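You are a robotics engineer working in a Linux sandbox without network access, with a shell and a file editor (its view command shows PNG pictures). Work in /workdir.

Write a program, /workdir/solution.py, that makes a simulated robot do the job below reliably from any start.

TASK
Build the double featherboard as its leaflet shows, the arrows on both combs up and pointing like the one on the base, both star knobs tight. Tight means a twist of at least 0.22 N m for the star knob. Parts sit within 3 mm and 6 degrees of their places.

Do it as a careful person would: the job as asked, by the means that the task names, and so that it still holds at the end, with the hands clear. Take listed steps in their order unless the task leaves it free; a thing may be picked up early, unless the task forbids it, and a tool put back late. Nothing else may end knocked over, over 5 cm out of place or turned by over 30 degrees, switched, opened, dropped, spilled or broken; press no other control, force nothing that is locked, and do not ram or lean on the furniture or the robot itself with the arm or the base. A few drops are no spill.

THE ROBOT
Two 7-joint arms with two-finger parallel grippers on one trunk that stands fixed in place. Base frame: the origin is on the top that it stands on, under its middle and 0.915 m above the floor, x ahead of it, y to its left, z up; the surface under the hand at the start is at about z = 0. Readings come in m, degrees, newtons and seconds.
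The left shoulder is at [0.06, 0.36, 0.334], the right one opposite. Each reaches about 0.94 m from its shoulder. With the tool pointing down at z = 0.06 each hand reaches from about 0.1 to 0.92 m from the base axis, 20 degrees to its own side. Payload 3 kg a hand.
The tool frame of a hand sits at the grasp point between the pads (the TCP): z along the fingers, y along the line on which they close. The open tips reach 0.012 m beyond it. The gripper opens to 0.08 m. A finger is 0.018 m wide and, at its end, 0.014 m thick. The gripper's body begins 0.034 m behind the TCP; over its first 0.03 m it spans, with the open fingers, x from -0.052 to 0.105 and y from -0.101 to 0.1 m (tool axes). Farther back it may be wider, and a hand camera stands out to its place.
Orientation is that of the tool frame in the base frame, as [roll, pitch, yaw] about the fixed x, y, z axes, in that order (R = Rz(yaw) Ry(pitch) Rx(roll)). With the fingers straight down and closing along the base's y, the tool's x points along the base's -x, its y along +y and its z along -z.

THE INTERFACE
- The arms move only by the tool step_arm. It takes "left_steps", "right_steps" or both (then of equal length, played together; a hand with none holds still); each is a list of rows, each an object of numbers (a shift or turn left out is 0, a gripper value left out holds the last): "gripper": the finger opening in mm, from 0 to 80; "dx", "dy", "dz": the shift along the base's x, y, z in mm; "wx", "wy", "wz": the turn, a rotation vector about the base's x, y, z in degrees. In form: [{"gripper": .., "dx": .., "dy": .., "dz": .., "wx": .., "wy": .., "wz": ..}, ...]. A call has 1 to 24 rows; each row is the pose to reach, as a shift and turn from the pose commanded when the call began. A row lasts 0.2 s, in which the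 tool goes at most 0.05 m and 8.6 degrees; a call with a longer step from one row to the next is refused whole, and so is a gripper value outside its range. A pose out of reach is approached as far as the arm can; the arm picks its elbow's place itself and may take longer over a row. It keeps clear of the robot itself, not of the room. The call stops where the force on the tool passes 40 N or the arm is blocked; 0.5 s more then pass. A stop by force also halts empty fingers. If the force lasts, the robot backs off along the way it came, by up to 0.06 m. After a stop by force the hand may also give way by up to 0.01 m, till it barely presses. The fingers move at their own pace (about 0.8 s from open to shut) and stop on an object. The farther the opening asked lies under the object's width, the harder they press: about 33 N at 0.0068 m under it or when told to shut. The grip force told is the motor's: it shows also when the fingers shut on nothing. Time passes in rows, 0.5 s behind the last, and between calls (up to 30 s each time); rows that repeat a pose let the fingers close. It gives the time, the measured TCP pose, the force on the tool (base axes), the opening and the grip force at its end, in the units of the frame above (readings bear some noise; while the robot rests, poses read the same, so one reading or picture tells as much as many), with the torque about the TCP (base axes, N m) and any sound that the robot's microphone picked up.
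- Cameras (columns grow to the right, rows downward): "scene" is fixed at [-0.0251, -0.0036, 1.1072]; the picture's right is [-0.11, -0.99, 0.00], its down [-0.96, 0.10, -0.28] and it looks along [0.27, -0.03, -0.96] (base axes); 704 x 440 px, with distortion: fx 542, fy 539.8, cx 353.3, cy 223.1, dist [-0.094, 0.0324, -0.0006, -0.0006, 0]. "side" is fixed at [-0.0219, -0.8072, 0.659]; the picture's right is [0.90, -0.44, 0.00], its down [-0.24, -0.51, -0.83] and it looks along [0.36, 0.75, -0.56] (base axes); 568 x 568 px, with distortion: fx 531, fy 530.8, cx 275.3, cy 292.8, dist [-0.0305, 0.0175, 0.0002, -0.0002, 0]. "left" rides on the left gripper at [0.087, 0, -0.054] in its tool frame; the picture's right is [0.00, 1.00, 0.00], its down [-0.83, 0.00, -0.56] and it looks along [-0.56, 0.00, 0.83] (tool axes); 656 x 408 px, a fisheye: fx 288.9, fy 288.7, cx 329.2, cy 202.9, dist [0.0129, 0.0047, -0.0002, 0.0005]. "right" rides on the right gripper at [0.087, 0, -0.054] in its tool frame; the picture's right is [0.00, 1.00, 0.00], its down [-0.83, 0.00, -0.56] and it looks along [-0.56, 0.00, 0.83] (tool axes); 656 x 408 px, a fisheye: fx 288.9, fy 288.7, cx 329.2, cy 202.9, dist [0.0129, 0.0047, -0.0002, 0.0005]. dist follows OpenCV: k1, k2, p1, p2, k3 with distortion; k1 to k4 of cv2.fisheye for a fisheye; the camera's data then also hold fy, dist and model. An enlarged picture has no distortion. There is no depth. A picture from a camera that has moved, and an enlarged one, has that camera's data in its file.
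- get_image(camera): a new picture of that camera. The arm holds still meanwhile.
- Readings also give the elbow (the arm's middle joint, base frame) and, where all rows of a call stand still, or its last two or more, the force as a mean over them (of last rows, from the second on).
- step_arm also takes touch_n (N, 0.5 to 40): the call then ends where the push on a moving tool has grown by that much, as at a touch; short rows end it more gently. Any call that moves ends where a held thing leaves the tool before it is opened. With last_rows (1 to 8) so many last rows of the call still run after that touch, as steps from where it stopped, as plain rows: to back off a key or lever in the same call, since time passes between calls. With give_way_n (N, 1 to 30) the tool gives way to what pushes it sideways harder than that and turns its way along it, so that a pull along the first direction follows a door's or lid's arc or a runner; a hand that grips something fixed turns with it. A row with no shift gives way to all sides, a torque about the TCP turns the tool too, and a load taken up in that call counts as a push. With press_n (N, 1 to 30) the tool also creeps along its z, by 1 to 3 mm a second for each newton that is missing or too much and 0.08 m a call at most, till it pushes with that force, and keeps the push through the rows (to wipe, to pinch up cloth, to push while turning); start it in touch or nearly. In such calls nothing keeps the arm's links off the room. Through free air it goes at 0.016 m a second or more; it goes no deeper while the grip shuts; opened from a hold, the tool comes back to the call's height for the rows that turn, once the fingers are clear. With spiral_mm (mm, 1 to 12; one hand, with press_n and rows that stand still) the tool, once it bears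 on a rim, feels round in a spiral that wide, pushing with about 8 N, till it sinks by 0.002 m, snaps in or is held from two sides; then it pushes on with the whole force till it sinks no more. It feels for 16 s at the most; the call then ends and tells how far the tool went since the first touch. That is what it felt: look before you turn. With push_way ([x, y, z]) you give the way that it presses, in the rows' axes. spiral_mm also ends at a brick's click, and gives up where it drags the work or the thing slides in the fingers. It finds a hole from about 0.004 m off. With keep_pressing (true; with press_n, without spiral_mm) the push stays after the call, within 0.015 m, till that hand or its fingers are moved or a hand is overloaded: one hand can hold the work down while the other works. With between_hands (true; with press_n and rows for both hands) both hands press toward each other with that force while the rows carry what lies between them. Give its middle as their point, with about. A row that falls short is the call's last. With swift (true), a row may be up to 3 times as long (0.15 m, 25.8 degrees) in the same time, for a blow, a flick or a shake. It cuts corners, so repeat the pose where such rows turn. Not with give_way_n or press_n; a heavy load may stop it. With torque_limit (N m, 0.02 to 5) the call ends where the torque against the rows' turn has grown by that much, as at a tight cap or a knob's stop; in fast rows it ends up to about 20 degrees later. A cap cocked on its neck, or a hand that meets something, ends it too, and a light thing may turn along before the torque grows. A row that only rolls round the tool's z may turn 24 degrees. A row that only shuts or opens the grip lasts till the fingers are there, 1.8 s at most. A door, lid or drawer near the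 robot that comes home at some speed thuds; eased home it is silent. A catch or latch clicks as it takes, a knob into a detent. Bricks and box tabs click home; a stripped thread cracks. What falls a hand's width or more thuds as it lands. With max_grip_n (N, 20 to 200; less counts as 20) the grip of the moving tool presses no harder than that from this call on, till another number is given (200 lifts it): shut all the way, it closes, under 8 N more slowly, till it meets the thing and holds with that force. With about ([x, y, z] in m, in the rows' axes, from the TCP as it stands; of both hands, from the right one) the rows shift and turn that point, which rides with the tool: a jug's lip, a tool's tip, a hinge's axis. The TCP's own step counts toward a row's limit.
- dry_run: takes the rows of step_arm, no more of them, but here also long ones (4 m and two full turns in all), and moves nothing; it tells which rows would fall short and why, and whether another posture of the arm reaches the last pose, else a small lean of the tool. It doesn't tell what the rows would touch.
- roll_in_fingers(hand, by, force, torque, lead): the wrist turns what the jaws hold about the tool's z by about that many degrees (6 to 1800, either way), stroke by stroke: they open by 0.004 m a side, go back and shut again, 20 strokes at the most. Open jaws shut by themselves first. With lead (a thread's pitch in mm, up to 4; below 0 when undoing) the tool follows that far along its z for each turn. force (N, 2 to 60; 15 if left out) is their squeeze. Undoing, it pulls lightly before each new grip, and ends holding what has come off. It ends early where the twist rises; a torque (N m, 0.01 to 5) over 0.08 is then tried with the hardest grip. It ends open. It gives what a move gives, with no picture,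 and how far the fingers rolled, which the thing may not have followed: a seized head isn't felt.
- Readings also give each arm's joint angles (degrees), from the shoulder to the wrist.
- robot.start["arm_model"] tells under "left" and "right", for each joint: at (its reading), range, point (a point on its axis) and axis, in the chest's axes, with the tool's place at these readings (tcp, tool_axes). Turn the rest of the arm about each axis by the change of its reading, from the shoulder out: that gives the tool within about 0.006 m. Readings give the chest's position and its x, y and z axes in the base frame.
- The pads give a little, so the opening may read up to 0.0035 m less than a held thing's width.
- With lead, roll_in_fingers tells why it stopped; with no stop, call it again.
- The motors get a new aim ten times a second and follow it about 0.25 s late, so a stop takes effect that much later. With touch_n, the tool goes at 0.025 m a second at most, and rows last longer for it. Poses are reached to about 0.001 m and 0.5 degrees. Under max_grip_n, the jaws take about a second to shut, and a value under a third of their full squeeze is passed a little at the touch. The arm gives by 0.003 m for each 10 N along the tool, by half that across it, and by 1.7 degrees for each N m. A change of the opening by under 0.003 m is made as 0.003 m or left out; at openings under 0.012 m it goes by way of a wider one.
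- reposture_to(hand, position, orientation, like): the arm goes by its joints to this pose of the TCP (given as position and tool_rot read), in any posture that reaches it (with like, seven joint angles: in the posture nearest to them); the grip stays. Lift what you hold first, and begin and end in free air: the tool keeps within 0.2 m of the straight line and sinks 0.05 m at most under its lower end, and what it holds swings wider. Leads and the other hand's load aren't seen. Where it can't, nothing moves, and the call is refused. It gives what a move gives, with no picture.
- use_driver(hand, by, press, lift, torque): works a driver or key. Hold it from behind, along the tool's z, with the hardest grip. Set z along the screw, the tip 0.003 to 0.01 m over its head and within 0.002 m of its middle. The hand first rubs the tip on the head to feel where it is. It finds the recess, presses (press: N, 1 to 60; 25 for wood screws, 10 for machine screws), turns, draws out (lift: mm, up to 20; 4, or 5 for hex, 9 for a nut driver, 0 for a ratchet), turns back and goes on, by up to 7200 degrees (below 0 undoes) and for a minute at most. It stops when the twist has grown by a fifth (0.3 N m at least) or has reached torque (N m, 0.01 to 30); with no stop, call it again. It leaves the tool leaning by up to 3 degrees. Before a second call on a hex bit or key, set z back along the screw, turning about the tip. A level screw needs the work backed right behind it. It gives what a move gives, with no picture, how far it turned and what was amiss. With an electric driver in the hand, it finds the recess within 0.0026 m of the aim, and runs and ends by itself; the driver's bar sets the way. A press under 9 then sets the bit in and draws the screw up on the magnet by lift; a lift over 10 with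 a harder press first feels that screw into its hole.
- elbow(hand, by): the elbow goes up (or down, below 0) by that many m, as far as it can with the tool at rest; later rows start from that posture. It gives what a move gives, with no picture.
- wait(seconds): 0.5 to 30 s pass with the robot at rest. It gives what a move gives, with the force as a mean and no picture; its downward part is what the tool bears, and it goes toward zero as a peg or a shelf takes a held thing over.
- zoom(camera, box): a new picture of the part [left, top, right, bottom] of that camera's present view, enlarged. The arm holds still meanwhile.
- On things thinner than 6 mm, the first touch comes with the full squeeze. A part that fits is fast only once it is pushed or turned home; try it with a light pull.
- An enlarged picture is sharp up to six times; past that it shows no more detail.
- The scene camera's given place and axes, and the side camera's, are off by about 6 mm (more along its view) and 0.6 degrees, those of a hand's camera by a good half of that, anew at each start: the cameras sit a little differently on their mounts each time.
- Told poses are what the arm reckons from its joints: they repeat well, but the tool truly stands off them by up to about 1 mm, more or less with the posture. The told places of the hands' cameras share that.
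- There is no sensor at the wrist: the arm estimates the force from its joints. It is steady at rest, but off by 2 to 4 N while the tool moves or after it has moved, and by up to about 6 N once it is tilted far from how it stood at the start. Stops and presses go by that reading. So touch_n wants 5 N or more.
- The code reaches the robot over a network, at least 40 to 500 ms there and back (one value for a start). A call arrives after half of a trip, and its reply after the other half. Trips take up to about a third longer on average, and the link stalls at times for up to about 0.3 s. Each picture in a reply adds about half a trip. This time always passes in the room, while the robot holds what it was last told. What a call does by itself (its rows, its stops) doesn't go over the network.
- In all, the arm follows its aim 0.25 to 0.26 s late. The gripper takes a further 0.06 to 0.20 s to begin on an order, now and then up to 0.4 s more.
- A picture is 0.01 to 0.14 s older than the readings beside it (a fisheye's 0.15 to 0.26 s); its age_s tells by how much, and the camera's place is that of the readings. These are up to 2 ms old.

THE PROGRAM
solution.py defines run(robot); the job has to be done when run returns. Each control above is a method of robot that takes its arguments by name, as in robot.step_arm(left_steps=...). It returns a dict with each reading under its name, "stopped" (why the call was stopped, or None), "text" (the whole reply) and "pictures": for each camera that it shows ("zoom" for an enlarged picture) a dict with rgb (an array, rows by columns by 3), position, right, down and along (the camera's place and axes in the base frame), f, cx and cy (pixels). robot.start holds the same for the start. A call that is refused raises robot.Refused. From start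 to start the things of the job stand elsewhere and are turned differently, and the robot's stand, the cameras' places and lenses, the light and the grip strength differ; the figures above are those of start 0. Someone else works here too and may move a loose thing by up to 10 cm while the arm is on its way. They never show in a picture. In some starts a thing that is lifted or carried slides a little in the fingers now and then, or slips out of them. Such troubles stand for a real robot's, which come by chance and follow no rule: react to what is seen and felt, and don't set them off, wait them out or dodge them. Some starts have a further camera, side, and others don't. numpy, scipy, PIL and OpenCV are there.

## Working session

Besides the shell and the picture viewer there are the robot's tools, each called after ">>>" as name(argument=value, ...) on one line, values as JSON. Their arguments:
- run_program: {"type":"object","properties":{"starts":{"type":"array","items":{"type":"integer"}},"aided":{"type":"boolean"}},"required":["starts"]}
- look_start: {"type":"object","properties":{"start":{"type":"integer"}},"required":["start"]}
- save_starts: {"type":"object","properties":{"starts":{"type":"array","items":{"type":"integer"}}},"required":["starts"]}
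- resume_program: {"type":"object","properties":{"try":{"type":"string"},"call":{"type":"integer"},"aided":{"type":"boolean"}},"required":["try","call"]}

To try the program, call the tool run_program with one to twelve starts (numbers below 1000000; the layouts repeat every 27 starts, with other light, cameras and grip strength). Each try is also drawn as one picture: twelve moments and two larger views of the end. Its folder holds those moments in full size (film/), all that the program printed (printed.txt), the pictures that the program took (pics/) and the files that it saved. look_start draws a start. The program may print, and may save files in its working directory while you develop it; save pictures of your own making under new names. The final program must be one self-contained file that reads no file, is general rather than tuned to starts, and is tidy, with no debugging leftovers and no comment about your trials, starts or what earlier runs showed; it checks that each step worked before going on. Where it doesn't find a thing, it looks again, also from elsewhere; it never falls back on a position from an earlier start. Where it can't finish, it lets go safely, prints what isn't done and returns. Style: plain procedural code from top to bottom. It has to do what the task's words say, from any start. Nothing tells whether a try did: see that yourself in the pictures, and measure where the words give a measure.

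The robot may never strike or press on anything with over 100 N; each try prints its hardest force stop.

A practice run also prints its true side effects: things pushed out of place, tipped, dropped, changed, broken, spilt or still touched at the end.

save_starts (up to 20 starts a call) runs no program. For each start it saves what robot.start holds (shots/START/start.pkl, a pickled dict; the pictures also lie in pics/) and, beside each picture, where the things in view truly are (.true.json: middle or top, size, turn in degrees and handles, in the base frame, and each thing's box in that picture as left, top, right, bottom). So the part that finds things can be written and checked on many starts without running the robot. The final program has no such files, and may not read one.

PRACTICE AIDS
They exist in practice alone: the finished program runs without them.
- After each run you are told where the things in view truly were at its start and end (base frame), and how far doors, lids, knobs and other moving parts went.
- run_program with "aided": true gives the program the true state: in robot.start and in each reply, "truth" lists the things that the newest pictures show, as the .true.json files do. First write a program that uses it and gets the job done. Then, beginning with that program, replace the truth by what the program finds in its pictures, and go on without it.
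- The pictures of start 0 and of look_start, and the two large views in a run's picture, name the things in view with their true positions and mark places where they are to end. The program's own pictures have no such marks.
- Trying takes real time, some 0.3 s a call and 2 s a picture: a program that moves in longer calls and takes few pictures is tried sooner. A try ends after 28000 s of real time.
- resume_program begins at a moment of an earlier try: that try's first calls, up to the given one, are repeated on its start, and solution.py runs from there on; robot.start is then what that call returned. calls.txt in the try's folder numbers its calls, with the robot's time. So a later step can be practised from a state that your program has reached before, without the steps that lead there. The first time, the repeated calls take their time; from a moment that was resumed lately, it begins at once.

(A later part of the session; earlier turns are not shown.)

```bash
cd /workdir; ls runs/021_start27 | head -150 | tr '\n' ' '; echo; head -c 14000 runs/021_start27/printed.txt | cut -c1-260
```

```text
calls.txt film film.png pics printed.txt solution.py v001_48_hover.jpg v001_48_hover.pkl v002_62_held.jpg v002_62_held.pkl v003_78_hover.jpg v003_78_hover.pkl v004_92_base.jpg v004_92_base.pkl v005_92_held.jpg v005_92_held.pkl v006_106_base.jpg v006_106_base.pkl v007_106_held.jpg v007_106_held.pkl v008_111_base.jpg v008_111_base.pkl v009_111_held.jpg v009_111_held.pkl v010_116_base.jpg v010_116_base.pkl v011_116_inspect.jpg v011_116_inspect.pkl v012_121_hover.jpg v012_121_hover.pkl v013_136_base.jpg v013_136_base.pkl v014_136_held.jpg v014_136_held.pkl v015_152_base.jpg v015_152_base.pkl v016_152_inspect.jpg v016_152_inspect.pkl v017_163_hover.jpg v017_163_hover.pkl v018_178_base.jpg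 v018_178_base.pkl v019_178_held.jpg v019_178_held.pkl v020_194_base.jpg v020_194_base.pkl v021_194_inspect.jpg v021_194_inspect.pkl v022_201_hover.jpg v022_201_hover.pkl v023_226_held.jpg v023_226_held.pkl v024_247_base.jpg v024_247_base.pkl v025_247_held.jpg v025_247_held.pkl v026_259_base.jpg v026_259_base.pkl v027_259_held.jpg v027_259_held.pkl v028_263_base.jpg v028_263_base.pkl v029_263_inspect.jpg v029_263_inspect.pkl v030_272_hover.jpg v030_272_hover.pkl v031_291_base.jpg v031_291_base.pkl v032_291_held.jpg v032_291_held.pkl v033_296_base.jpg v033_296_base.pkl v034_296_held.jpg v034_296_held.pkl v035_305_base.jpg v035_305_base.pkl v036_305_held.jpg v036_305_held.pkl v037_319_base.jpg v037_319_base.pkl v038_319_inspect.jpg v038_319_inspect.pkl v039_325_hover.jpg v039_325_hover.pkl v040_341_base.jpg v040_341_base.pkl v041_341_held.jpg v041_341_held.pkl v042_371_base.jpg v042_371_base.pkl v043_371_inspect.jpg v043_371_inspect.pkl v044_378_hover.jpg v044_378_hover.pkl v045_392_base.jpg v045_392_base.pkl v046_392_held.jpg v046_392_held.pkl v047_412_base.jpg v047_412_base.pkl v048_412_inspect.jpg v048_412_inspect.pkl v049_416_base.jpg v049_416_base.pkl v050_416_inspect.jpg v050_416_inspect.pkl v051_591_base.jpg v051_591_base.pkl v052_591_inspect.jpg v052_591_inspect.pkl v053_600_hover.jpg v053_600_hover.pkl v054_617_base.jpg v054_617_base.pkl v055_617_held.jpg v055_617_held.pkl v056_640_base.jpg v056_640_base.pkl v057_640_inspect.jpg v057_640_inspect.pkl 
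[5] scan left [0.335 0.19  0.012] [('comb', [414, 235, 27], 179, 0.55), ('comb', [284, 235, 26], 2, 0.76), ('base', [285, 0, 28], 0, 0.62)]
[26] scan right [ 0.3313 -0.2506  0.012 ] [('comb', [414, 235, 27], 179, 0.55), ('comb', [284, 235, 26], 2, 0.76), ('base', [285, 0, 28], 0, 0.62), ('spacer', [311, -369, 22], 0, 0.74), ('spacer', [450, -341, 22], 0, 0.76), ('washer', [361, -235, 21], 0, 0.86)
[26] plan right knob plan_setting_down lean 1 yaw -236 cost 0 53
[48] hover right knob 0.57 then 0.54 colour True at [ 0.367  -0.0869  0.024 ] moved [-1.3 -0.7  0.3] tilt 0
[60] grasp right knob True opening 0.0351 off [-0.1201 -0.1223 -0.1927]
[62] held right knob 0.47 0.55 shift [-0.2378  0.3375  0.2721] turn [ 0.247  -0.1662  0.1495]
[62] put down right knob tilt 0 at [ 0.4099 -0.1597  0.024 ] lean 0
[75] plan right comb plan_fitting lean 10 yaw 90 cost 20 133
[78] hover right comb 0.79 then 0.79 colour True at [0.2848 0.2348 0.0263] moved [ 1.1 -0.3 -0.1] tilt 0
[88] grasp right comb True opening 0.0553 off [0.0115 0.0714 0.499 ]
[92] base right 0.48 at [ 0.3108 -0.0009  0.012 ] moved [ 2.4 -1.  -0. ] yaw 0.0
[92] held right comb 0.69 0.69 shift [ 0.2643  0.149  -0.6046] turn [ 0.1909 -0.2918  0.1331]
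[92] fitting right yaw 0 drop 0.0 cost 38
[97] over the stud [0.3 0.4 4.8]
[100] lowered [ 0.5  0.5 70.6] None
[106] seated [ 0.8  0.6 16.1] goal 0.016 stopped in row 8 (right hand): the force on the tool changed by as much as was asked; the commanded pose now lies on the row's line, as far along as the tool got
[106] base right 0.43 at [ 0.31   -0.0012  0.0119] moved [-0.8 -0.2 -0. ] yaw -0.3
[106] held right comb 0.64 0.64 shift [0.5831 0.2044 0.445 ] turn [-0.2048 -0.1623  0.0578]
[106] centre [ 1.4  0.4 15.6] 0.49673032557531827
[111] base right 0.50 at [ 0.31   -0.0007  0.0119] moved [ 0.0264  0.4318 -0.015 ] yaw -0.3
[111] held right comb 0.64 0.64 shift [-0.3062 -0.1119 -0.1222] turn [-0.1062  0.0543 -0.0053]
[111] centre [-0.3 -0.1 15.6] -0.026257940979661585
[116] base right 0.47 at [ 0.3104 -0.0008  0.0119] moved [ 0.3916 -0.0487 -0.0296] yaw -0.3
[116] inspect right lower comb 0.74 True off [-0.4 -0.1  2.5] tilt 12.0 yaw 0.0
[116] plan right spacer plan_fitting lean 0 yaw -15 cost 5 98
[121] hover right spacer 0.90 then 0.87 colour True at [ 0.4497 -0.3398  0.022 ] moved [-0.6  0.8  0. ] tilt 0
[131] grasp right spacer True opening 0.021 off [-0.2714  0.0925  0.1146]
[136] base right 0.51 at [ 0.31   -0.      0.0118] moved [-0.3  0.7 -0. ] yaw -0.1
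[136] held right spacer 0.85 0.85 shift [-0.1617 -0.0422  0.1151] turn [ 0.0347  0.0283 -0.0001]
[136] fitting right yaw 0 drop 0.002 cost 56
[141] over the stud [-0.2 -0.5  4.1]
[144] lowered [-0.3 44.5 70.6] None
[149] seated [-0.2 44.6 30.2] goal 0.032 None
[152] base right 0.51 at [0.3101 0.0002 0.0118] moved [ 0.036   0.27   -0.0365] yaw -0.1
[152] inspect right first spacer 0.56 True off [-0.0288 -0.3606 -0.0178] tilt 0.2 yaw 0.0
[152] plan left spacer plan_fitting lean 0 yaw -105 cost 0 275
[163] hover left spacer 0.75 then 0.75 colour True at [ 0.3104 -0.3685  0.022 ] moved [-0.4627  0.1204 -0.0192] tilt 0
[173] grasp left spacer True opening 0.0211 off [-0.3528 -0.0711 -0.6997]
[178] base left 0.58 at [0.3098 0.0004 0.0118] moved [-0.3076  0.2006  0.0088] yaw -0.4
[178] held left spacer 0.85 0.85 shift [ 0.2946  0.3141 -0.0445] turn [ 0.0273 -0.0039  0.    ]
[178] fitting left yaw 0 drop 0.004 cost 63
[183] over the stud [-0.3  0.6  4.8]
[186] lowered [  0.  -44.4  70.6] None
[190] seated [ -0.2 -44.6  32.3] goal 0.034 None
[194] base left 0.54 at [ 0.3094 -0.      0.0118] moved [-0.3504 -0.4363 -0.0036] yaw -0.2
[194] inspect left second spacer 0.71 True off [-0.1263  0.4257  0.0703] tilt 0.2 yaw -0.0
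[194] plan left comb plan_handover lean 10 yaw -90 cost 20 277
[201] hover left comb 0.70 then 0.70 colour True at [0.4143 0.2352 0.027 ] moved [0.4045 0.2437 0.1769] tilt 180
[213] grasp left comb True opening 0.0552 off [-0.2467  0.5092  0.3256]
[226] held left comb 0.22 0.52 shift [-5.5  1.   1.3] turn [ 0.3 -0.9  0.1]
[235] grasp right comb True opening 0.0552 off [-0.1  0.1  0.7]
[247] base right 0.47 at [ 0.3104 -0.0005  0.0118] moved [ 0.9 -0.5 -0. ] yaw -0.3
[247] held right comb 0.68 0.68 shift [-0.3984 -0.2494 -0.2267] turn [ 0.3 -0.1  0.8]
[247] fitting right yaw 0 drop 0.0 cost 16
[252] over the stud [-0.4 -0.1  4.8]
[255] lowered [-1.7 -0.1 71.5] None
[259] seated [-1.5 -0.3 49.4] goal 0.05 None
[259] base right 0.59 at [ 0.3103 -0.0012  0.0118] moved [-0.0946 -0.6603 -0.018 ] yaw -0.3
[259] held right comb 0.59 0.59 shift [-0.0182 -0.0975 -0.1458] turn [ 0.1862 -0.0673  0.0497]
[259] centre [-1.3  0.4 49.5] -0.12094849716604102
[263] base right 0.55 at [ 0.3102 -0.0003  0.0118] moved [-0.1  0.9 -0. ] yaw -0.2
[263] inspect right upper comb 0.71 True off [ 0.2 -0.3  3.2] tilt 16.3 yaw 0.0
[263] plan left washer plan_fitting lean 0 yaw -15 cost 23 283
[272] hover left washer 0.74 then 0.73 colour True at [ 0.2691 -0.2348  0.021 ] moved [-1.6  0.   0. ] tilt 0
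[283] grasp left washer True opening 0.0225 off [-0.3161 -0.1831  0.0084]
[291] base left 0.69 at [0.3092 0.     0.0118] moved [-0.9  0.4 -0. ] yaw -0.3
[291] held left washer 0.15 0.81 shift [-1.4 -0.4  3.8] turn [ 0.02    0.5439 -0.0008]
[291] fitting left yaw -90 drop 0.002 cost 125
[296] base left 0.72 at [ 0.3091 -0.0003  0.0117] moved [-0.0865 -0.2761 -0.0127] yaw -0.2
[296] held left washer 0.82 0.82 shift [ 0.1676 -0.0009 -0.4787] turn [ 0.0484  0.067  -0.0021]
[296] fitting left yaw -90 drop 0.002 cost 154
[305] base left 0.70 at [0.309  0.0002 0.0117] moved [-0.1691  0.4048 -0.0173] yaw -0.2
[305] held left washer 0.80 0.80 shift [ 0.4 -0.3  0.8] turn [ 0.0787  0.2412 -0.0046]
[305] fitting left yaw -90 drop 0.002 cost 123
[309] over the stud [-0.5  0.4  4.6]
[312] lowered [-0.1 45.2 71.2] None
[316] seated [ 0.2 45.1 64.5] goal 0.066 stopped in row 9 (left hand): the force on the tool changed by as much as was asked; the commanded pose now lies on the row's line, as far along as the tool got
[319] base left 0.70 at [0.3092 0.0001 0.0117] moved [ 0.2419 -0.0159 -0.0329] yaw -0.2
[319] inspect left first washer 0.34 True off [ 0.177  -0.1336  0.1859] tilt 0.6 yaw -0.0
[319] plan right washer plan_fitting lean 0 yaw 30 cost 22 257
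[325] hover right washer 0.75 then 0.74 colour True at [ 0.3595 -0.2351  0.021 ] moved [-1.1  0.   0. ] tilt 0
[335] grasp right washer True opening 0.0231 off [0.421  0.2052 0.0043]
[341] base right 0.70 at [ 0.3093 -0.001   0.0117] moved [ 0.1 -1.1 -0. ] yaw -0.3
[341] held right washer 0.77 0.77 shift [0.9 0.  0.4] turn [-0.4711 -0.4387 -0.0139]
[341] fitting right yaw 90 drop 0.004 cost 149
[346] over the stud [ 0.4 -0.1  5.7]
[348] lowered [  0.5 -45.   78.2] stopped in row 7 (right hand): the force on the tool changed by as much as was asked; the commanded pose now lies on the row's line, as far along as the tool got
[366] SPIRAL [  5.6 -47.3  67.3] chest axes: [[1.0, 0.0, 0.0001], [0.0, 1.0, 0.0], [-0.0001, 0.0, 1.0]]
[367] seated [  6.5 -47.7  66.9] goal 0.068 None
[371] base right 0.74 at [ 0.3108 -0.0016  0.0117] moved [ 1.5 -0.6 -0. ] yaw 0.5
[371] inspect right second washer 0.69 True off [ 0.2 -0.   1.1] tilt 6.5 yaw 0.0
[371] plan right knob plan_fitting lean 0 yaw -30 cost 0 40
[378] hover right knob 0.58 then 0.52 colour True at [ 0.4087 -0.1582  0.024 ] moved [-1.4  0.6  0.2] tilt 0
[389] grasp right knob True opening 0.0354 off [ 0.5031 -0.4731  0.5195]
[392] base right 0.58 at [ 0.3113 -0.0015  0.0117] moved [ 0.5511  0.101  -0.0224] yaw 0.4
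[392] held right knob 0.45 0.53 shift [-1.1 -0.3  1. ] turn [ 0.2609  0.0215 -0.1536]
[392] fitting right yaw 0 drop 0 cost 19
[401] over the stud [ 0.1 -0.2  5.2]
[404] lowered [ -0.7 -45.6  72.6] stopped in row 9 (right hand): the force on the tool changed by as much as was asked; the commanded pose now lies on the row's line, as far along as the tool got
[412] base right 0.53 at [ 0.3113 -0.0023  0.0116] moved [ 0.  -0.8 -0. ] yaw 0.4
[412] inspect right first knob 0.57 True off [-0.3  0.1  6.9] tilt 0.1 yaw 4.5
[416] base right 0.65 at [ 0.3112 -0.0023  0.0116] moved [-0.1446 -0.067  -0.0354] yaw 0.4
[416] inspect right first knob 0.63 True off [-0.2  0.1  6.8] tilt 0.1 yaw 4.6
[431] stroke right -175 5 snug False z 0.0724 opening 0.0354 twist 0.0 [-0.4, -2.9, 11.9]
[444] stroke right -175 5 snug False z 0.0718 opening 0.0354 twist 0.02 [-4.0, -3.7, 13.1]
[459] stroke right -175 5 snug False z 0.0711 opening 0.0354 twist 0.04 [-3.5, -3.8, 12.7]
[474] stroke right -175 5 snug False z 0.0705 opening 0.0354 twist 0.1 [2.0, -3.3, 11.6]
[487] stroke right -175 4 snug False z 0.0699 opening 0.0356 twist 0.11 [-0.2, -5.9, 12.3]
[500] stroke right -176 4 snug False z 0.0693 opening 0.0356 twist 0.02 [-3.8, -4.2, 12.9]
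[513] stroke right -176 3 snug False z 0.0686 opening 0.0356 twist -0.09 [-1.5, -4.6, 12.2]
[525] stroke right -177 3 snug False z 0.068 opening 0.0356 twist -0.06 [-2.9, -3.6, 12.8]
[538] stroke right -177 3 snug False z 0.0674 opening 0.0356 twist 0.0 [-2.8, -4.6, 12.5]
[551] stroke right -177 2 snug False z 0.0668 opening 0.0356 twist -0.08 [-0.3, -3.2, 11.9]
[564] stroke right -178 2 snug False z 0.0661 opening 0.0356 twist 0.08 [-1.4, -1.6, 11.9]
[574] stroke right -178 -208 snug True z 0.0655 opening 0.0356 twist -0.06 [0.7, -0.1, -1.0]
[585] wring [0.     0.     0.4214 0.57   0.5514] idle -0.0 force [-1.4, -4.4, 11.0] opening 0.0354
[585] stroke right -148 -153 snug True z 0.0654 opening 0.0354 twist 0.55 [-1.4, -4.4, 11.0]
[591] base right 0.62 at [ 0.3119 -0.0021  0.0116] moved [ 0.7  0.3 -0. ] yaw 0.6
[591] inspect right first knob 0.53 True off [-0.1264  0.1852 -0.0203] tilt 0.2 yaw 27.6
[591] plan left knob plan_fitting lean 0 yaw -73 cost 0 107
[600] hover left knob 0.57 then 0.57 colour True at [ 0.209  -0.2082  0.024 ] moved [-3.1 -0.5  0.2] tilt 0
[610] grasp left knob True opening 0.0354 off [-0.5586 -0.1622 -0.5005]
[617] base left 0.54 at [ 0.3111 -0.002   0.0116] moved [-0.8  0.1  0. ] yaw 0.9
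[617] held left knob 0.42 0.50 shift [0.8 0.5 0.4] turn [0.1531 0.5146 0.0154]
[617] fitting left yaw 0 drop 0 cost 19
[623] over the stud [-0.2 -0.3  5.3]
[625] lowered [-0.1 44.9 77.6] stopped in row 7 (left hand): the force on the tool changed by as much as was asked; the commanded pose now lies on the row's line, as far along as the tool got
[632] SPIRAL [ 0.3 47.  73.2] stopped in row 3 (left hand): it sank and bears again, or is held from two sides; the commanded pose is now the measured one
[640] base left 0.39 at [ 0.3224 -0.0149  0.0116] moved [ 11.3 -12.9   0. ] yaw -1.8
[640] inspect left second knob 0.04 True off [0.1 0.1 7.6] tilt 0.1 yaw 13.3
At the second knob: the second knob is not seen to sit in its place
[650] scan right [ 0.3119 -0.0021  0.012 ] []
[676] scan left [0.3364 0.1906 0.012 ] [('knob', [303, 76, 30], 90, 0.31)]
[710] scan right [ 0.3345 -0.2494  0.012 ] [('knob', [303, 76, 30], 90, 0.31)]
[736] scan right [ 0.1606  0.0014 -0.    ] []
[758] scan right [ 0.3084 -0.4993 -0.    ] []
[769] scan left [ 0.3625  0.4505 -0.    ] []
[795] scan right [0.3406 0.0006 0.012 ] []
[822] scan right [ 0.3394 -0.2794  0.012 ] []
[852] scan left [0.3417 0.2806 0.012 ] []
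[909] scan left [0.3406 0.0006 0.012 ] []
[936] scan right [ 0.3394 -0.2794  0.012 ] []
[963] scan left [0.3417 0.2806 0.012 ] []
At the second knob: no base is to be found
[1006] scan right [ 0.3119 -0.0021  0.012 ] []
[1029] scan left [0.3364 0.1906 0.012 ] []
[1060] scan right [ 0.3345 -0.2494  0.012 ] []
[1080] scan right [ 0.1606  0.0014 -0.    ] []
[1102] scan right [ 0.3084 -0.4993 -0.    ] []
[1115] scan left [ 0.3625  0.4505 -0.    ] []
[1139] scan right [0.3406 0.0006 0.012 ] []
[1165] scan right [ 0.3394 -0.2794  0.012 ] []
[1196] scan left [0.3417 0.2806 0.012 ] []
[1248] scan left [0.3406 0.0006 0.012 ] [('base', [288, -1, 28], 0, 0.57)]
[1258] scan left [0.3364 0.1906 0.012 ] [('knob', [304, 75, 30], 91, 0.33)]
At the second knob: the base is not where it was
[1290] scan left [ 0.3119 -0.0021  0.012 ] []
[1315] scan left [0.3364 0.1906 0.012 ] [('knob', [303, 75, 30], 90, 0.32)]
[1349] scan right [ 0.3345 -0.2494  0.012 ] [('knob', [303, 75, 30], 90, 0.32)]
[1371] scan right [ 0.1606  0.0014 -0.    ] []
[1394] scan right [ 0.3084 -0.4993 -0.    ] []
[1406] scan left [ 0.3625  0.4505 -0.    ] []
[1433] scan right [0.3406 0.0006 0.012 ] []
[1459] scan right [ 0.3394 -0.2794  0.012 ] []
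[1491] scan left [0.3417 0.2806 0.012 ] []
[1542] scan left [0.3406 0.0006 0.012 ] []
[1571] scan right [ 0.3394 -0.2794  0.012 ] []
[1601] scan left [0.3417 0.2806 0.012 ] []
At the second knob: no base is to be found
[1646] scan right [ 0.3119 -0.0021  0.012 ] []
[1674] scan left [0.3364 0.1906 0.012 ] [('knob', [303, 76, 30], 90, 0.31)]
[1712] scan right [ 0.3345 -0.2494  0.012 ] [('knob', [303, 76, 30], 90, 0.31)]
[1735] scan right [ 0.1606  0.0014 -0.    ] []
[1758] scan right [ 0.3084 -0.4993 -0.    ] []
[1770] scan left [ 0.3625  0.4505 -0.    ] []
[1798] scan right [0.3406 0.0006 0.012 ] []
[1822] scan right [ 0.3394 -0.2794  0.012 ] []
[1852] scan left [0.3417 0.2806 0.012 ] []
[1905] scan left [0.3406 0.0006 0.012 ] []
[1933] scan right [ 0.3394 -0.2794  0.012 ] []
[1962] scan left [0.3417 0.2806 0.012 ] []
At the second knob: no base is to be found
[2011] scan right [ 0.3119 -0.0021  0.012 ] []
[2036] scan left [0.3364 0.1906 0.012 ] [('knob', [303, 76, 30], 90, 0.34)]
[2069] scan right [ 0.3345 -0.2494  0.012 ] [('knob', [303, 76, 30], 90, 0.34)]
[2092] scan right [ 0.1606  0.0014 -0.    ] []
[2111] scan right [ 0.3084 -0.4993 -0.    ] []
[2123] scan left [ 0.3625  0.4505 -0.    ] []
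[2144] scan right [0.3406 0.0006 0.012 ] []
[2169] scan right [ 0.3394 -0.2794  0.012 ] []
[2202] scan left [0.3417 0.2806 0.012 ] [('knob', [407, 180, 38], 92, 0.28)]
[2249] scan left [0.3406 0.0006 0.012 ] [('knob', [407, 180, 
```

```bash
cd /workdir; cat mont.py; R=runs/021_start27; python3 mont.py 3 520 $R/v011*.jpg $R/v029*.jpg $R/v023*.jpg $R/v032*.jpg $R/v038*.jpg $R/v043*.jpg $R/v054*.jpg $R/v055*.jpg $R/v056*.jpg
```

```text
import sys,cv2,numpy as np
def mont(files,cols,size,out='viz/a.png',gain=True):
    ims=[]
    for f in files:
        im=cv2.imread(f) if isinstance(f,str) else f
        s=size/max(im.shape[:2]); im=cv2.resize(im,None,fx=s,fy=s,interpolation=cv2.INTER_AREA)
        if gain: im=np.clip(255*(im/max(60,np.percentile(im,99.5)))**0.8,0,255).astype(np.uint8)
        if isinstance(f,str): cv2.putText(im,f.split('/')[-1][:-4],(3,14),0,0.45,(0,255,255))
        ims.append(im)
    H=max(i.shape[0] for i in ims); W=max(i.shape[1] for i in ims)
    g=np.zeros((H*((len(ims)+cols-1)//cols),W*cols,3),np.uint8)
    for k,im in enumerate(ims): g[k//cols*H:k//cols*H+im.shape[0],k%cols*W:k%cols*W+im.shape[1]]=im
    cv2.imwrite(out,g)
if __name__=='__main__': mont(sys.argv[3:],int(sys.argv[1]),int(sys.argv[2]))
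```

View /workdir/viz/a.png

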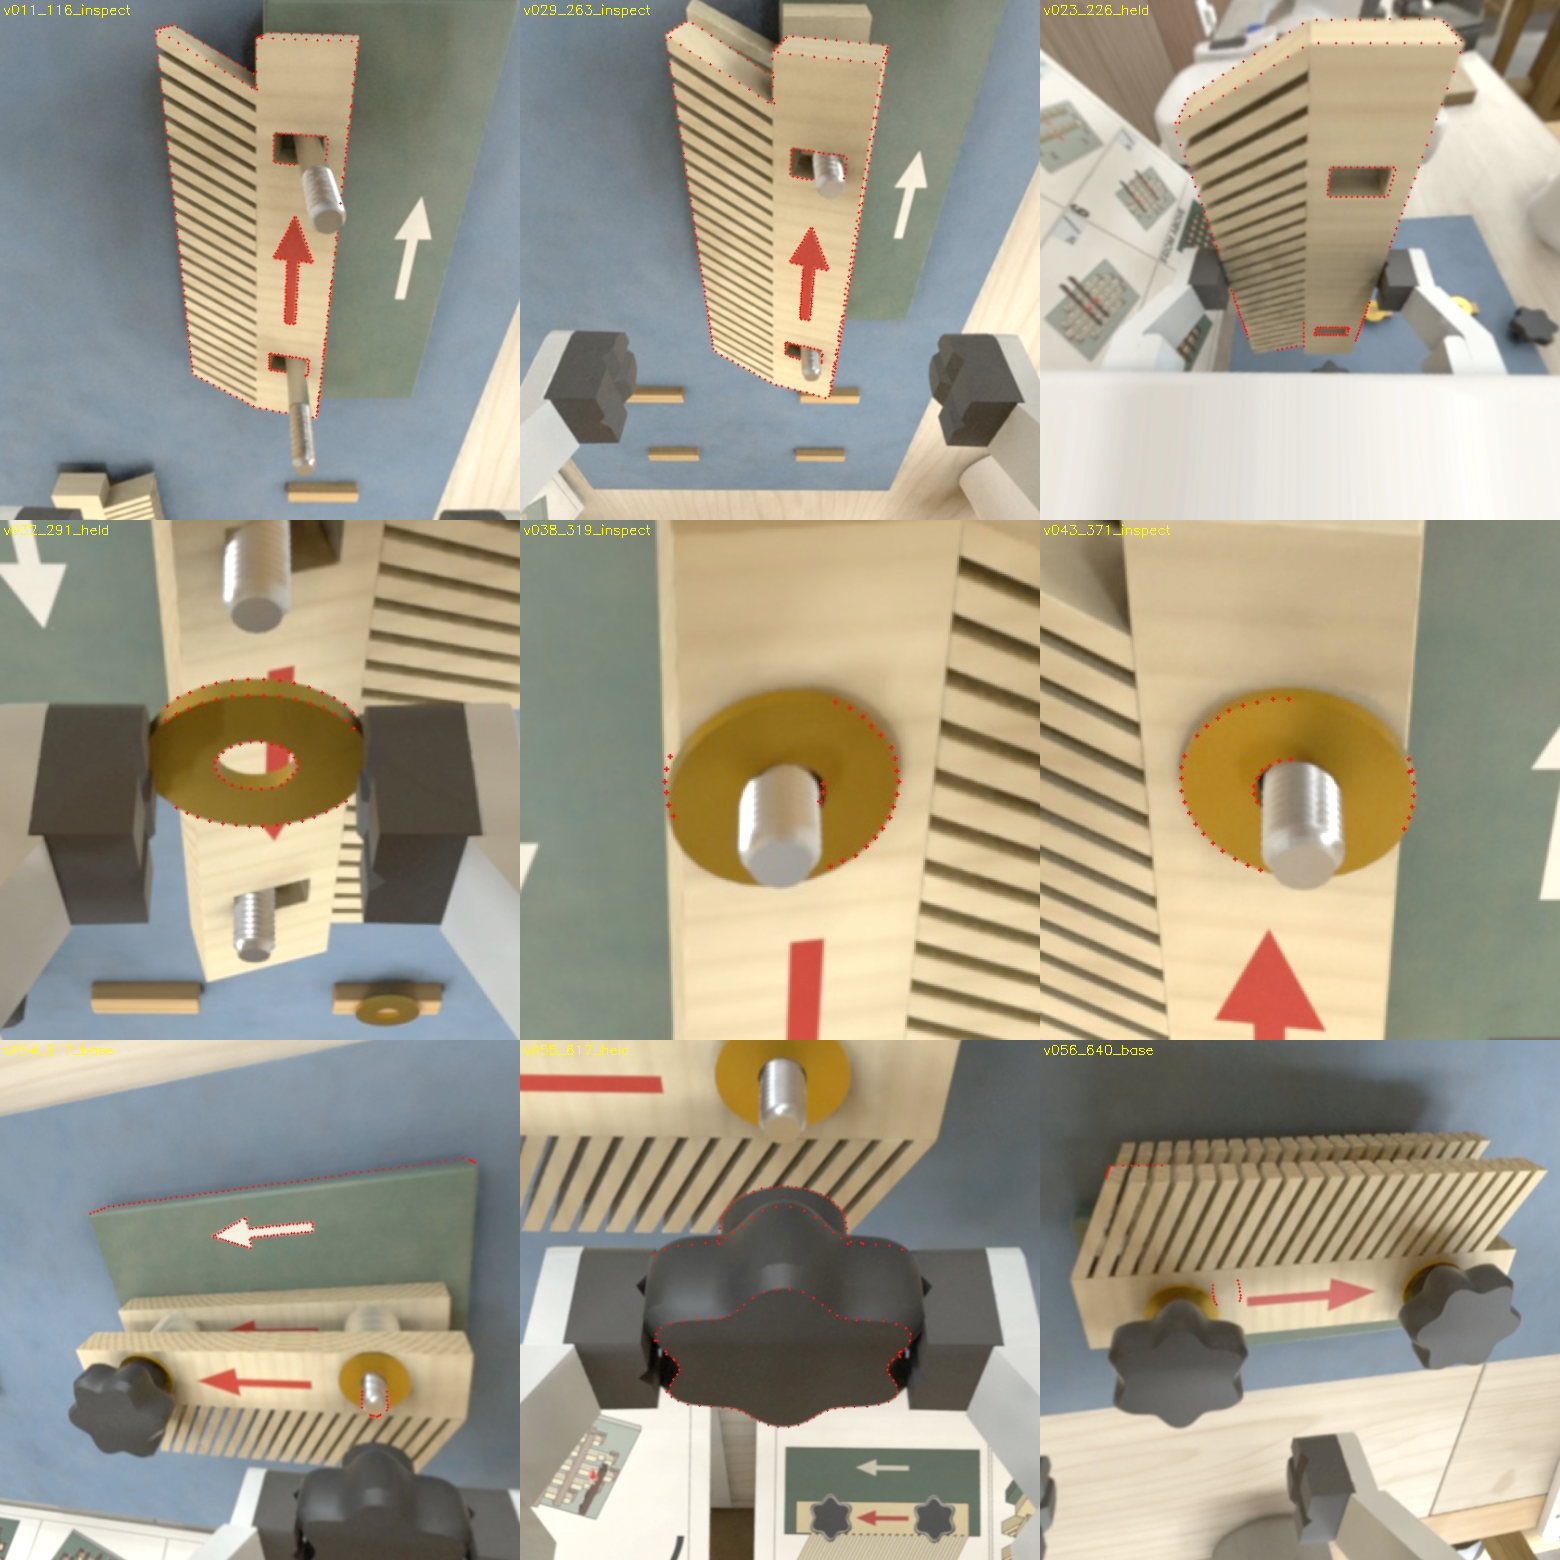

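```bash
cd /workdir; R=runs/021_start27; python3 mont.py 2 780 $R/v040*.jpg $R/v041*.jpg $R/v054*.jpg $R/v045*.jpg; grep -n "spiral" -i $R/calls.txt | cut -c1-400; wc -l $R/calls.txt; sed -n 1,12p $R/calls.txt | cut -c1-200; ls $R/pics | wc -l; ls -la --time-style=full-iso $R/v001*.jpg $R/v030*.jpg $R/v057*.jpg $R/solution.py $R/printed.txt
```

```text
1857 runs/021_start27/calls.txt
1 2.4 s reposture_to
2 4.6 s reposture_to
3 4.8 s get_image
4 7.4 s zoom
5 10.2 s zoom
6 11.7 s zoom
7 12.2 s zoom
8 12.9 s zoom
9 14.6 s zoom
10 19.8 s zoom
11 24.9 s reposture_to
12 26.3 s reposture_to
2598
-rw-r--r-- 1 agent agent 20880 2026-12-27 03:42:41.308090801 +0000 runs/021_start27/printed.txt
-rw-r--r-- 1 agent agent 94281 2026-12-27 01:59:50.502997779 +0000 runs/021_start27/solution.py
-rw-r--r-- 1 agent agent 56081 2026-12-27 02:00:45.832365441 +0000 runs/021_start27/v001_48_hover.jpg
-rw-r--r-- 1 agent agent 25740 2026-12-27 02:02:46.372554962 +0000 runs/021_start27/v030_272_hover.jpg
-rw-r--r-- 1 agent agent 50984 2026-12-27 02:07:06.748348334 +0000 runs/021_start27/v057_640_inspect.jpg
```

View /workdir/viz/a.png

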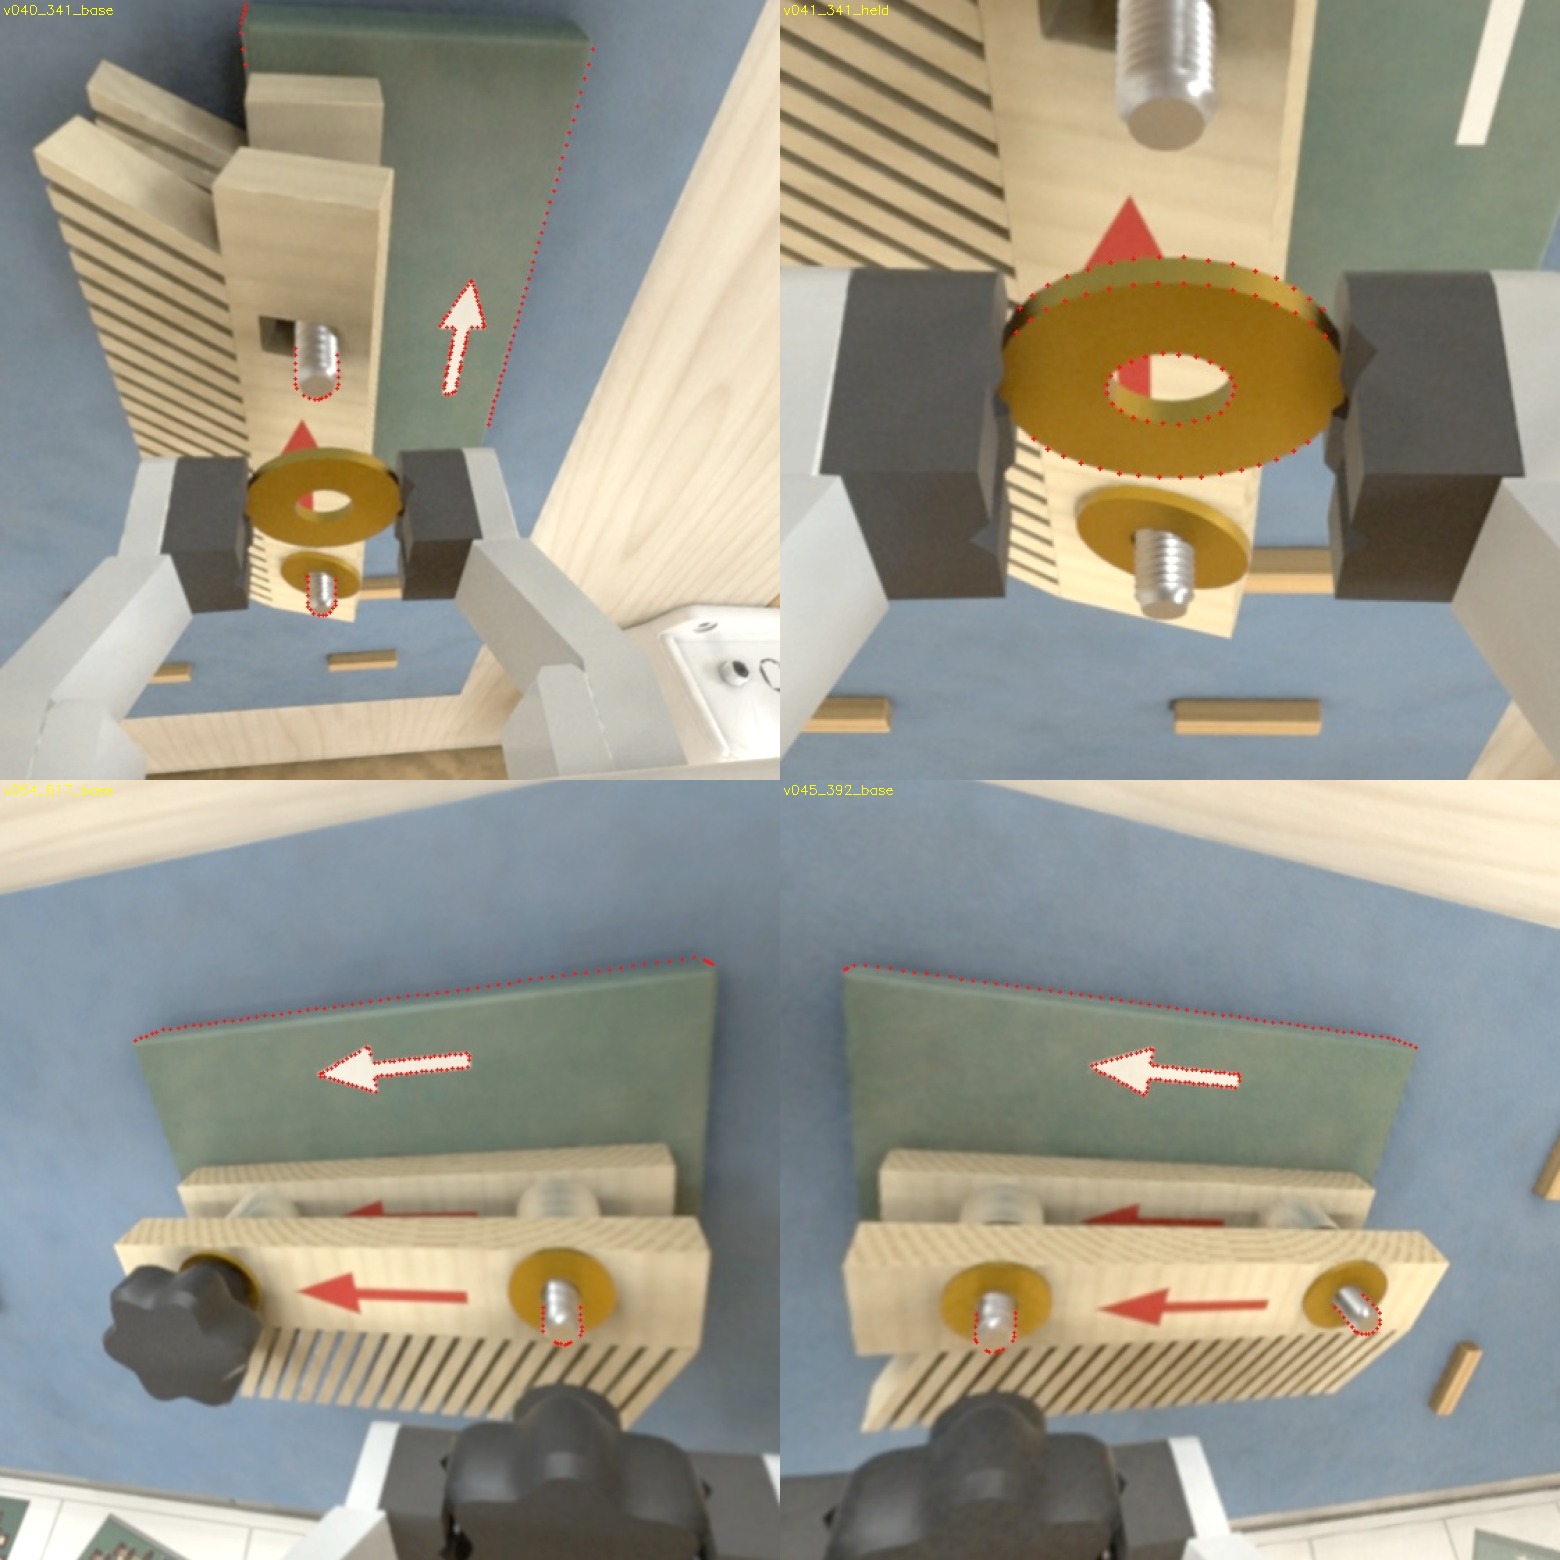

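```bash
cd /workdir; ls shots | head -50 | tr '\n' ' '; f=$(ls shots/0/pics/*scene*.true.json 2>/dev/null | head -1); [ -z "$f" ] && f=$(find shots -name '*.true.json' | head -1); echo $f; head -c 1500 $f; echo; ls runs; cat lib.py | head -60; ls runs/021_start27/pics | sed -n 1,20p | tr '\n' ' '
```

```text
0 1 10 11 12 13 14 15 16 17 18 19 2 20 21 22 23 24 25 26 3 4 5 6 7 8 9 shots/0/pics/000_scene.true.json
{"time_s": 0.0, "things": [{"name": "maple featherboard comb", "centre": [0.285, 0.234, 0.027], "size": [0.152, 0.056, 0.014], "yaw": -90.0, "tilt": 0, "foot_top_z": [0.02, 0.034], "box": [185, 223, 259, 258]}, {"name": "aluminium spacer", "centre": [0.45, -0.34, 0.022], "size": [0.022, 0.022, 0.02], "yaw": -113.0, "tilt": 0, "foot_top_z": [0.012, 0.032], "box": [475, 138, 487, 151]}, {"name": "brass washer", "centre": [0.27, -0.235, 0.021], "size": [0.024, 0.024, 0.002], "yaw": 180.0, "tilt": 0, "foot_top_z": [0.02, 0.022], "box": [441, 221, 452, 232]}, {"name": "maple featherboard comb", "centre": [0.415, 0.234, 0.027], "size": [0.152, 0.056, 0.014], "yaw": -90.0, "tilt": 180, "foot_top_z": [0.02, 0.034], "box": [184, 166, 257, 199]}, {"name": "aluminium spacer", "centre": [0.311, -0.369, 0.022], "size": [0.022, 0.022, 0.02], "yaw": -108.0, "tilt": 0, "foot_top_z": [0.012, 0.032], "box": [499, 196, 512, 209]}, {"name": "brass washer", "centre": [0.36, -0.235, 0.021], "size": [0.024, 0.024, 0.002], "yaw": 180.0, "tilt": 0, "foot_top_z": [0.02, 0.022], "box": [435, 182, 446, 193]}, {"name": "star knob", "centre": [0.211, -0.208, 0.024], "size": [0.036, 0.039, 0.024], "yaw": -163.0, "tilt": 0, "foot_top_z": [0.012, 0.036], "box": [429, 244, 447, 264]}, {"name": "star knob", "centre": [0.367, -0.086, 0.024], "size": [0.036, 0.039, 0.024], "yaw": 94.0, "tilt": 0, "foot_top_z":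 [0.012, 0.036], "box": [362, 179, 381, 199]}, {"name": "trivet leaflet", "centre": [0.631, -0.2, 0.133]
003_start0
004_start0
005_start0
006_start0
007_start0
008_start0
009_start0
010_start0
011_start0
012_start0
013_start27
014_start27
015_start27
016_start27
017_start27
018_start27
019_start28
019_start30
019_start37
020_start33
020_start35
020_start36
020_start38
020_start40
020_start43
020_start44
020_start49
020_start50
020_start52
021_start27
import numpy as np, cv2, pickle, json, glob
from scipy.spatial.transform import Rotation as Rot
def load_start(i): return pickle.load(open(f'/workdir/shots/{i}/start.pkl','rb'))
def load_pic(path):
    path=path.replace('.png','')
    d=json.load(open(path+'.json'))
    d={k:(np.array(v) if isinstance(v,list) else v) for k,v in d.items()}
    d['rgb']=cv2.imread(path+'.png')[:,:,::-1].copy()
    return d
def truth(i):
    th={}
    for f in glob.glob(f'/workdir/shots/{i}/pics/*.true.json'):
        for t in json.load(open(f))['things']: th[(t['name'],tuple(t['centre']))]=t
    return [th[k] for k in sorted(th)]
def camR(p):
    M=np.array([p['right'],p['down'],p['along']],float).T
    u,s,vt=np.linalg.svd(M); return u@vt
def project(p,X):
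    c=(np.asarray(X,float)-p['position'])@camR(p)
    x,y,z=c[...,0],c[...,1],c[...,2]
    fy=p.get('fy',p['f']); m=p.get('model')
    if m=='fisheye':
        r=np.hypot(x,y)+1e-12; t=np.arctan2(r,z); k=p['dist']
        td=t*(1+k[0]*t**2+k[1]*t**4+k[2]*t**6+k[3]*t**8); a,b=x*td/r,y*td/r
    else:
        a,b=x/z,y/z
        if m=='radial':
            k1,k2,p1,p2,k3=p['dist']; r2=a*a+b*b; s=1+k1*r2+k2*r2**2+k3*r2**3
            a,b=a*s+2*p1*a*b+p2*(r2+2*a*a), b*s+p1*(r2+2*b*b)+2*p2*a*b
    return np.stack([p['f']*a+p['cx'],fy*b+p['cy']],-1)
def rays(p,uv):
    uv=np.asarray(uv,float).reshape(-1,1,2)
    K=np.array([[p['f'],0,p['cx']],[0,p.get('fy',p['f']),p['cy']],[0,0,1]]); m=p.get('model')
    if m=='fisheye': n=cv2.fisheye.undistortPoints(uv,K,np.array(p['dist'],float))
    else: n=cv2.undistortPoints(uv,K,np.array(p['dist'],float) if m else None)
    d=np.c_[n.reshape(-1,2),np.ones(len(n))]@camR(p).T
    return d/np.linalg.norm(d,axis=1)[:,None]
def onplane(p,uv,z):
    d=rays(p,uv); return p['position']+d*((z-p['position'][2])/d[:,2])[:,None]
def ortho(p,z,x0,x1,y0,y1,res):
    xs=np.arange(x1,x0,-res); ys=np.arange(y1,y0,-res)
    X=np.stack(np.broadcast_arrays(xs[:,None],ys[None,:],z),-1)
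    uv=project(p,X).astype(np.float32)
    return cv2.remap(p['rgb'],uv[...,0],uv[...,1],cv2.INTER_CUBIC)
def fk(model,q):
    R=np.eye(3); t=np.zeros(3); pts=[]
    for P,a,q0,qi in zip(model['point'],model['axis'],model['at'],q):
        P=np.array(P); a=np.array(a)/np.linalg.norm(a)
        pts.append(R@P+t)
        Ri=Rot.from_rotvec(a*np.radians(qi-q0)).as_matrix()
        t=t+R@(P-Ri@P); R=R@Ri
    pts.append(R@np.array(model['tcp'])+t)
    return np.array(pts)+[0,0,0.334], R@np.array(model['tool_axes']).T
def true_board(i):
    w=[t['centre'] for t in truth(i%27) if 'washer' in t['name']]
    return np.mean(w,0)[:2]+[0.045,0.235]
KIND={'featherboard base':'base','maple featherboard comb':'comb','aluminium spacer':'spacer','brass washer':'washer','star knob':'knob'}
def true_parts(i):
    t=[dict(x,kind=KIND[x['name']]) for x in truth(i%27) if x['name'] in KIND and KIND[x['name']]!='base']
    b=true_board(i)
000_left.json 000_left.png 000_right.json 000_right.png 000_scene.json 000_scene.png 000_side.json 000_side.png 003_left.json 003_left.png 004_zoom.json 004_zoom.png 006_zoom.json 006_zoom.png 007_zoom.json 007_zoom.png 008_zoom.json 008_zoom.png 009_zoom.json 009_zoom.png 
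```

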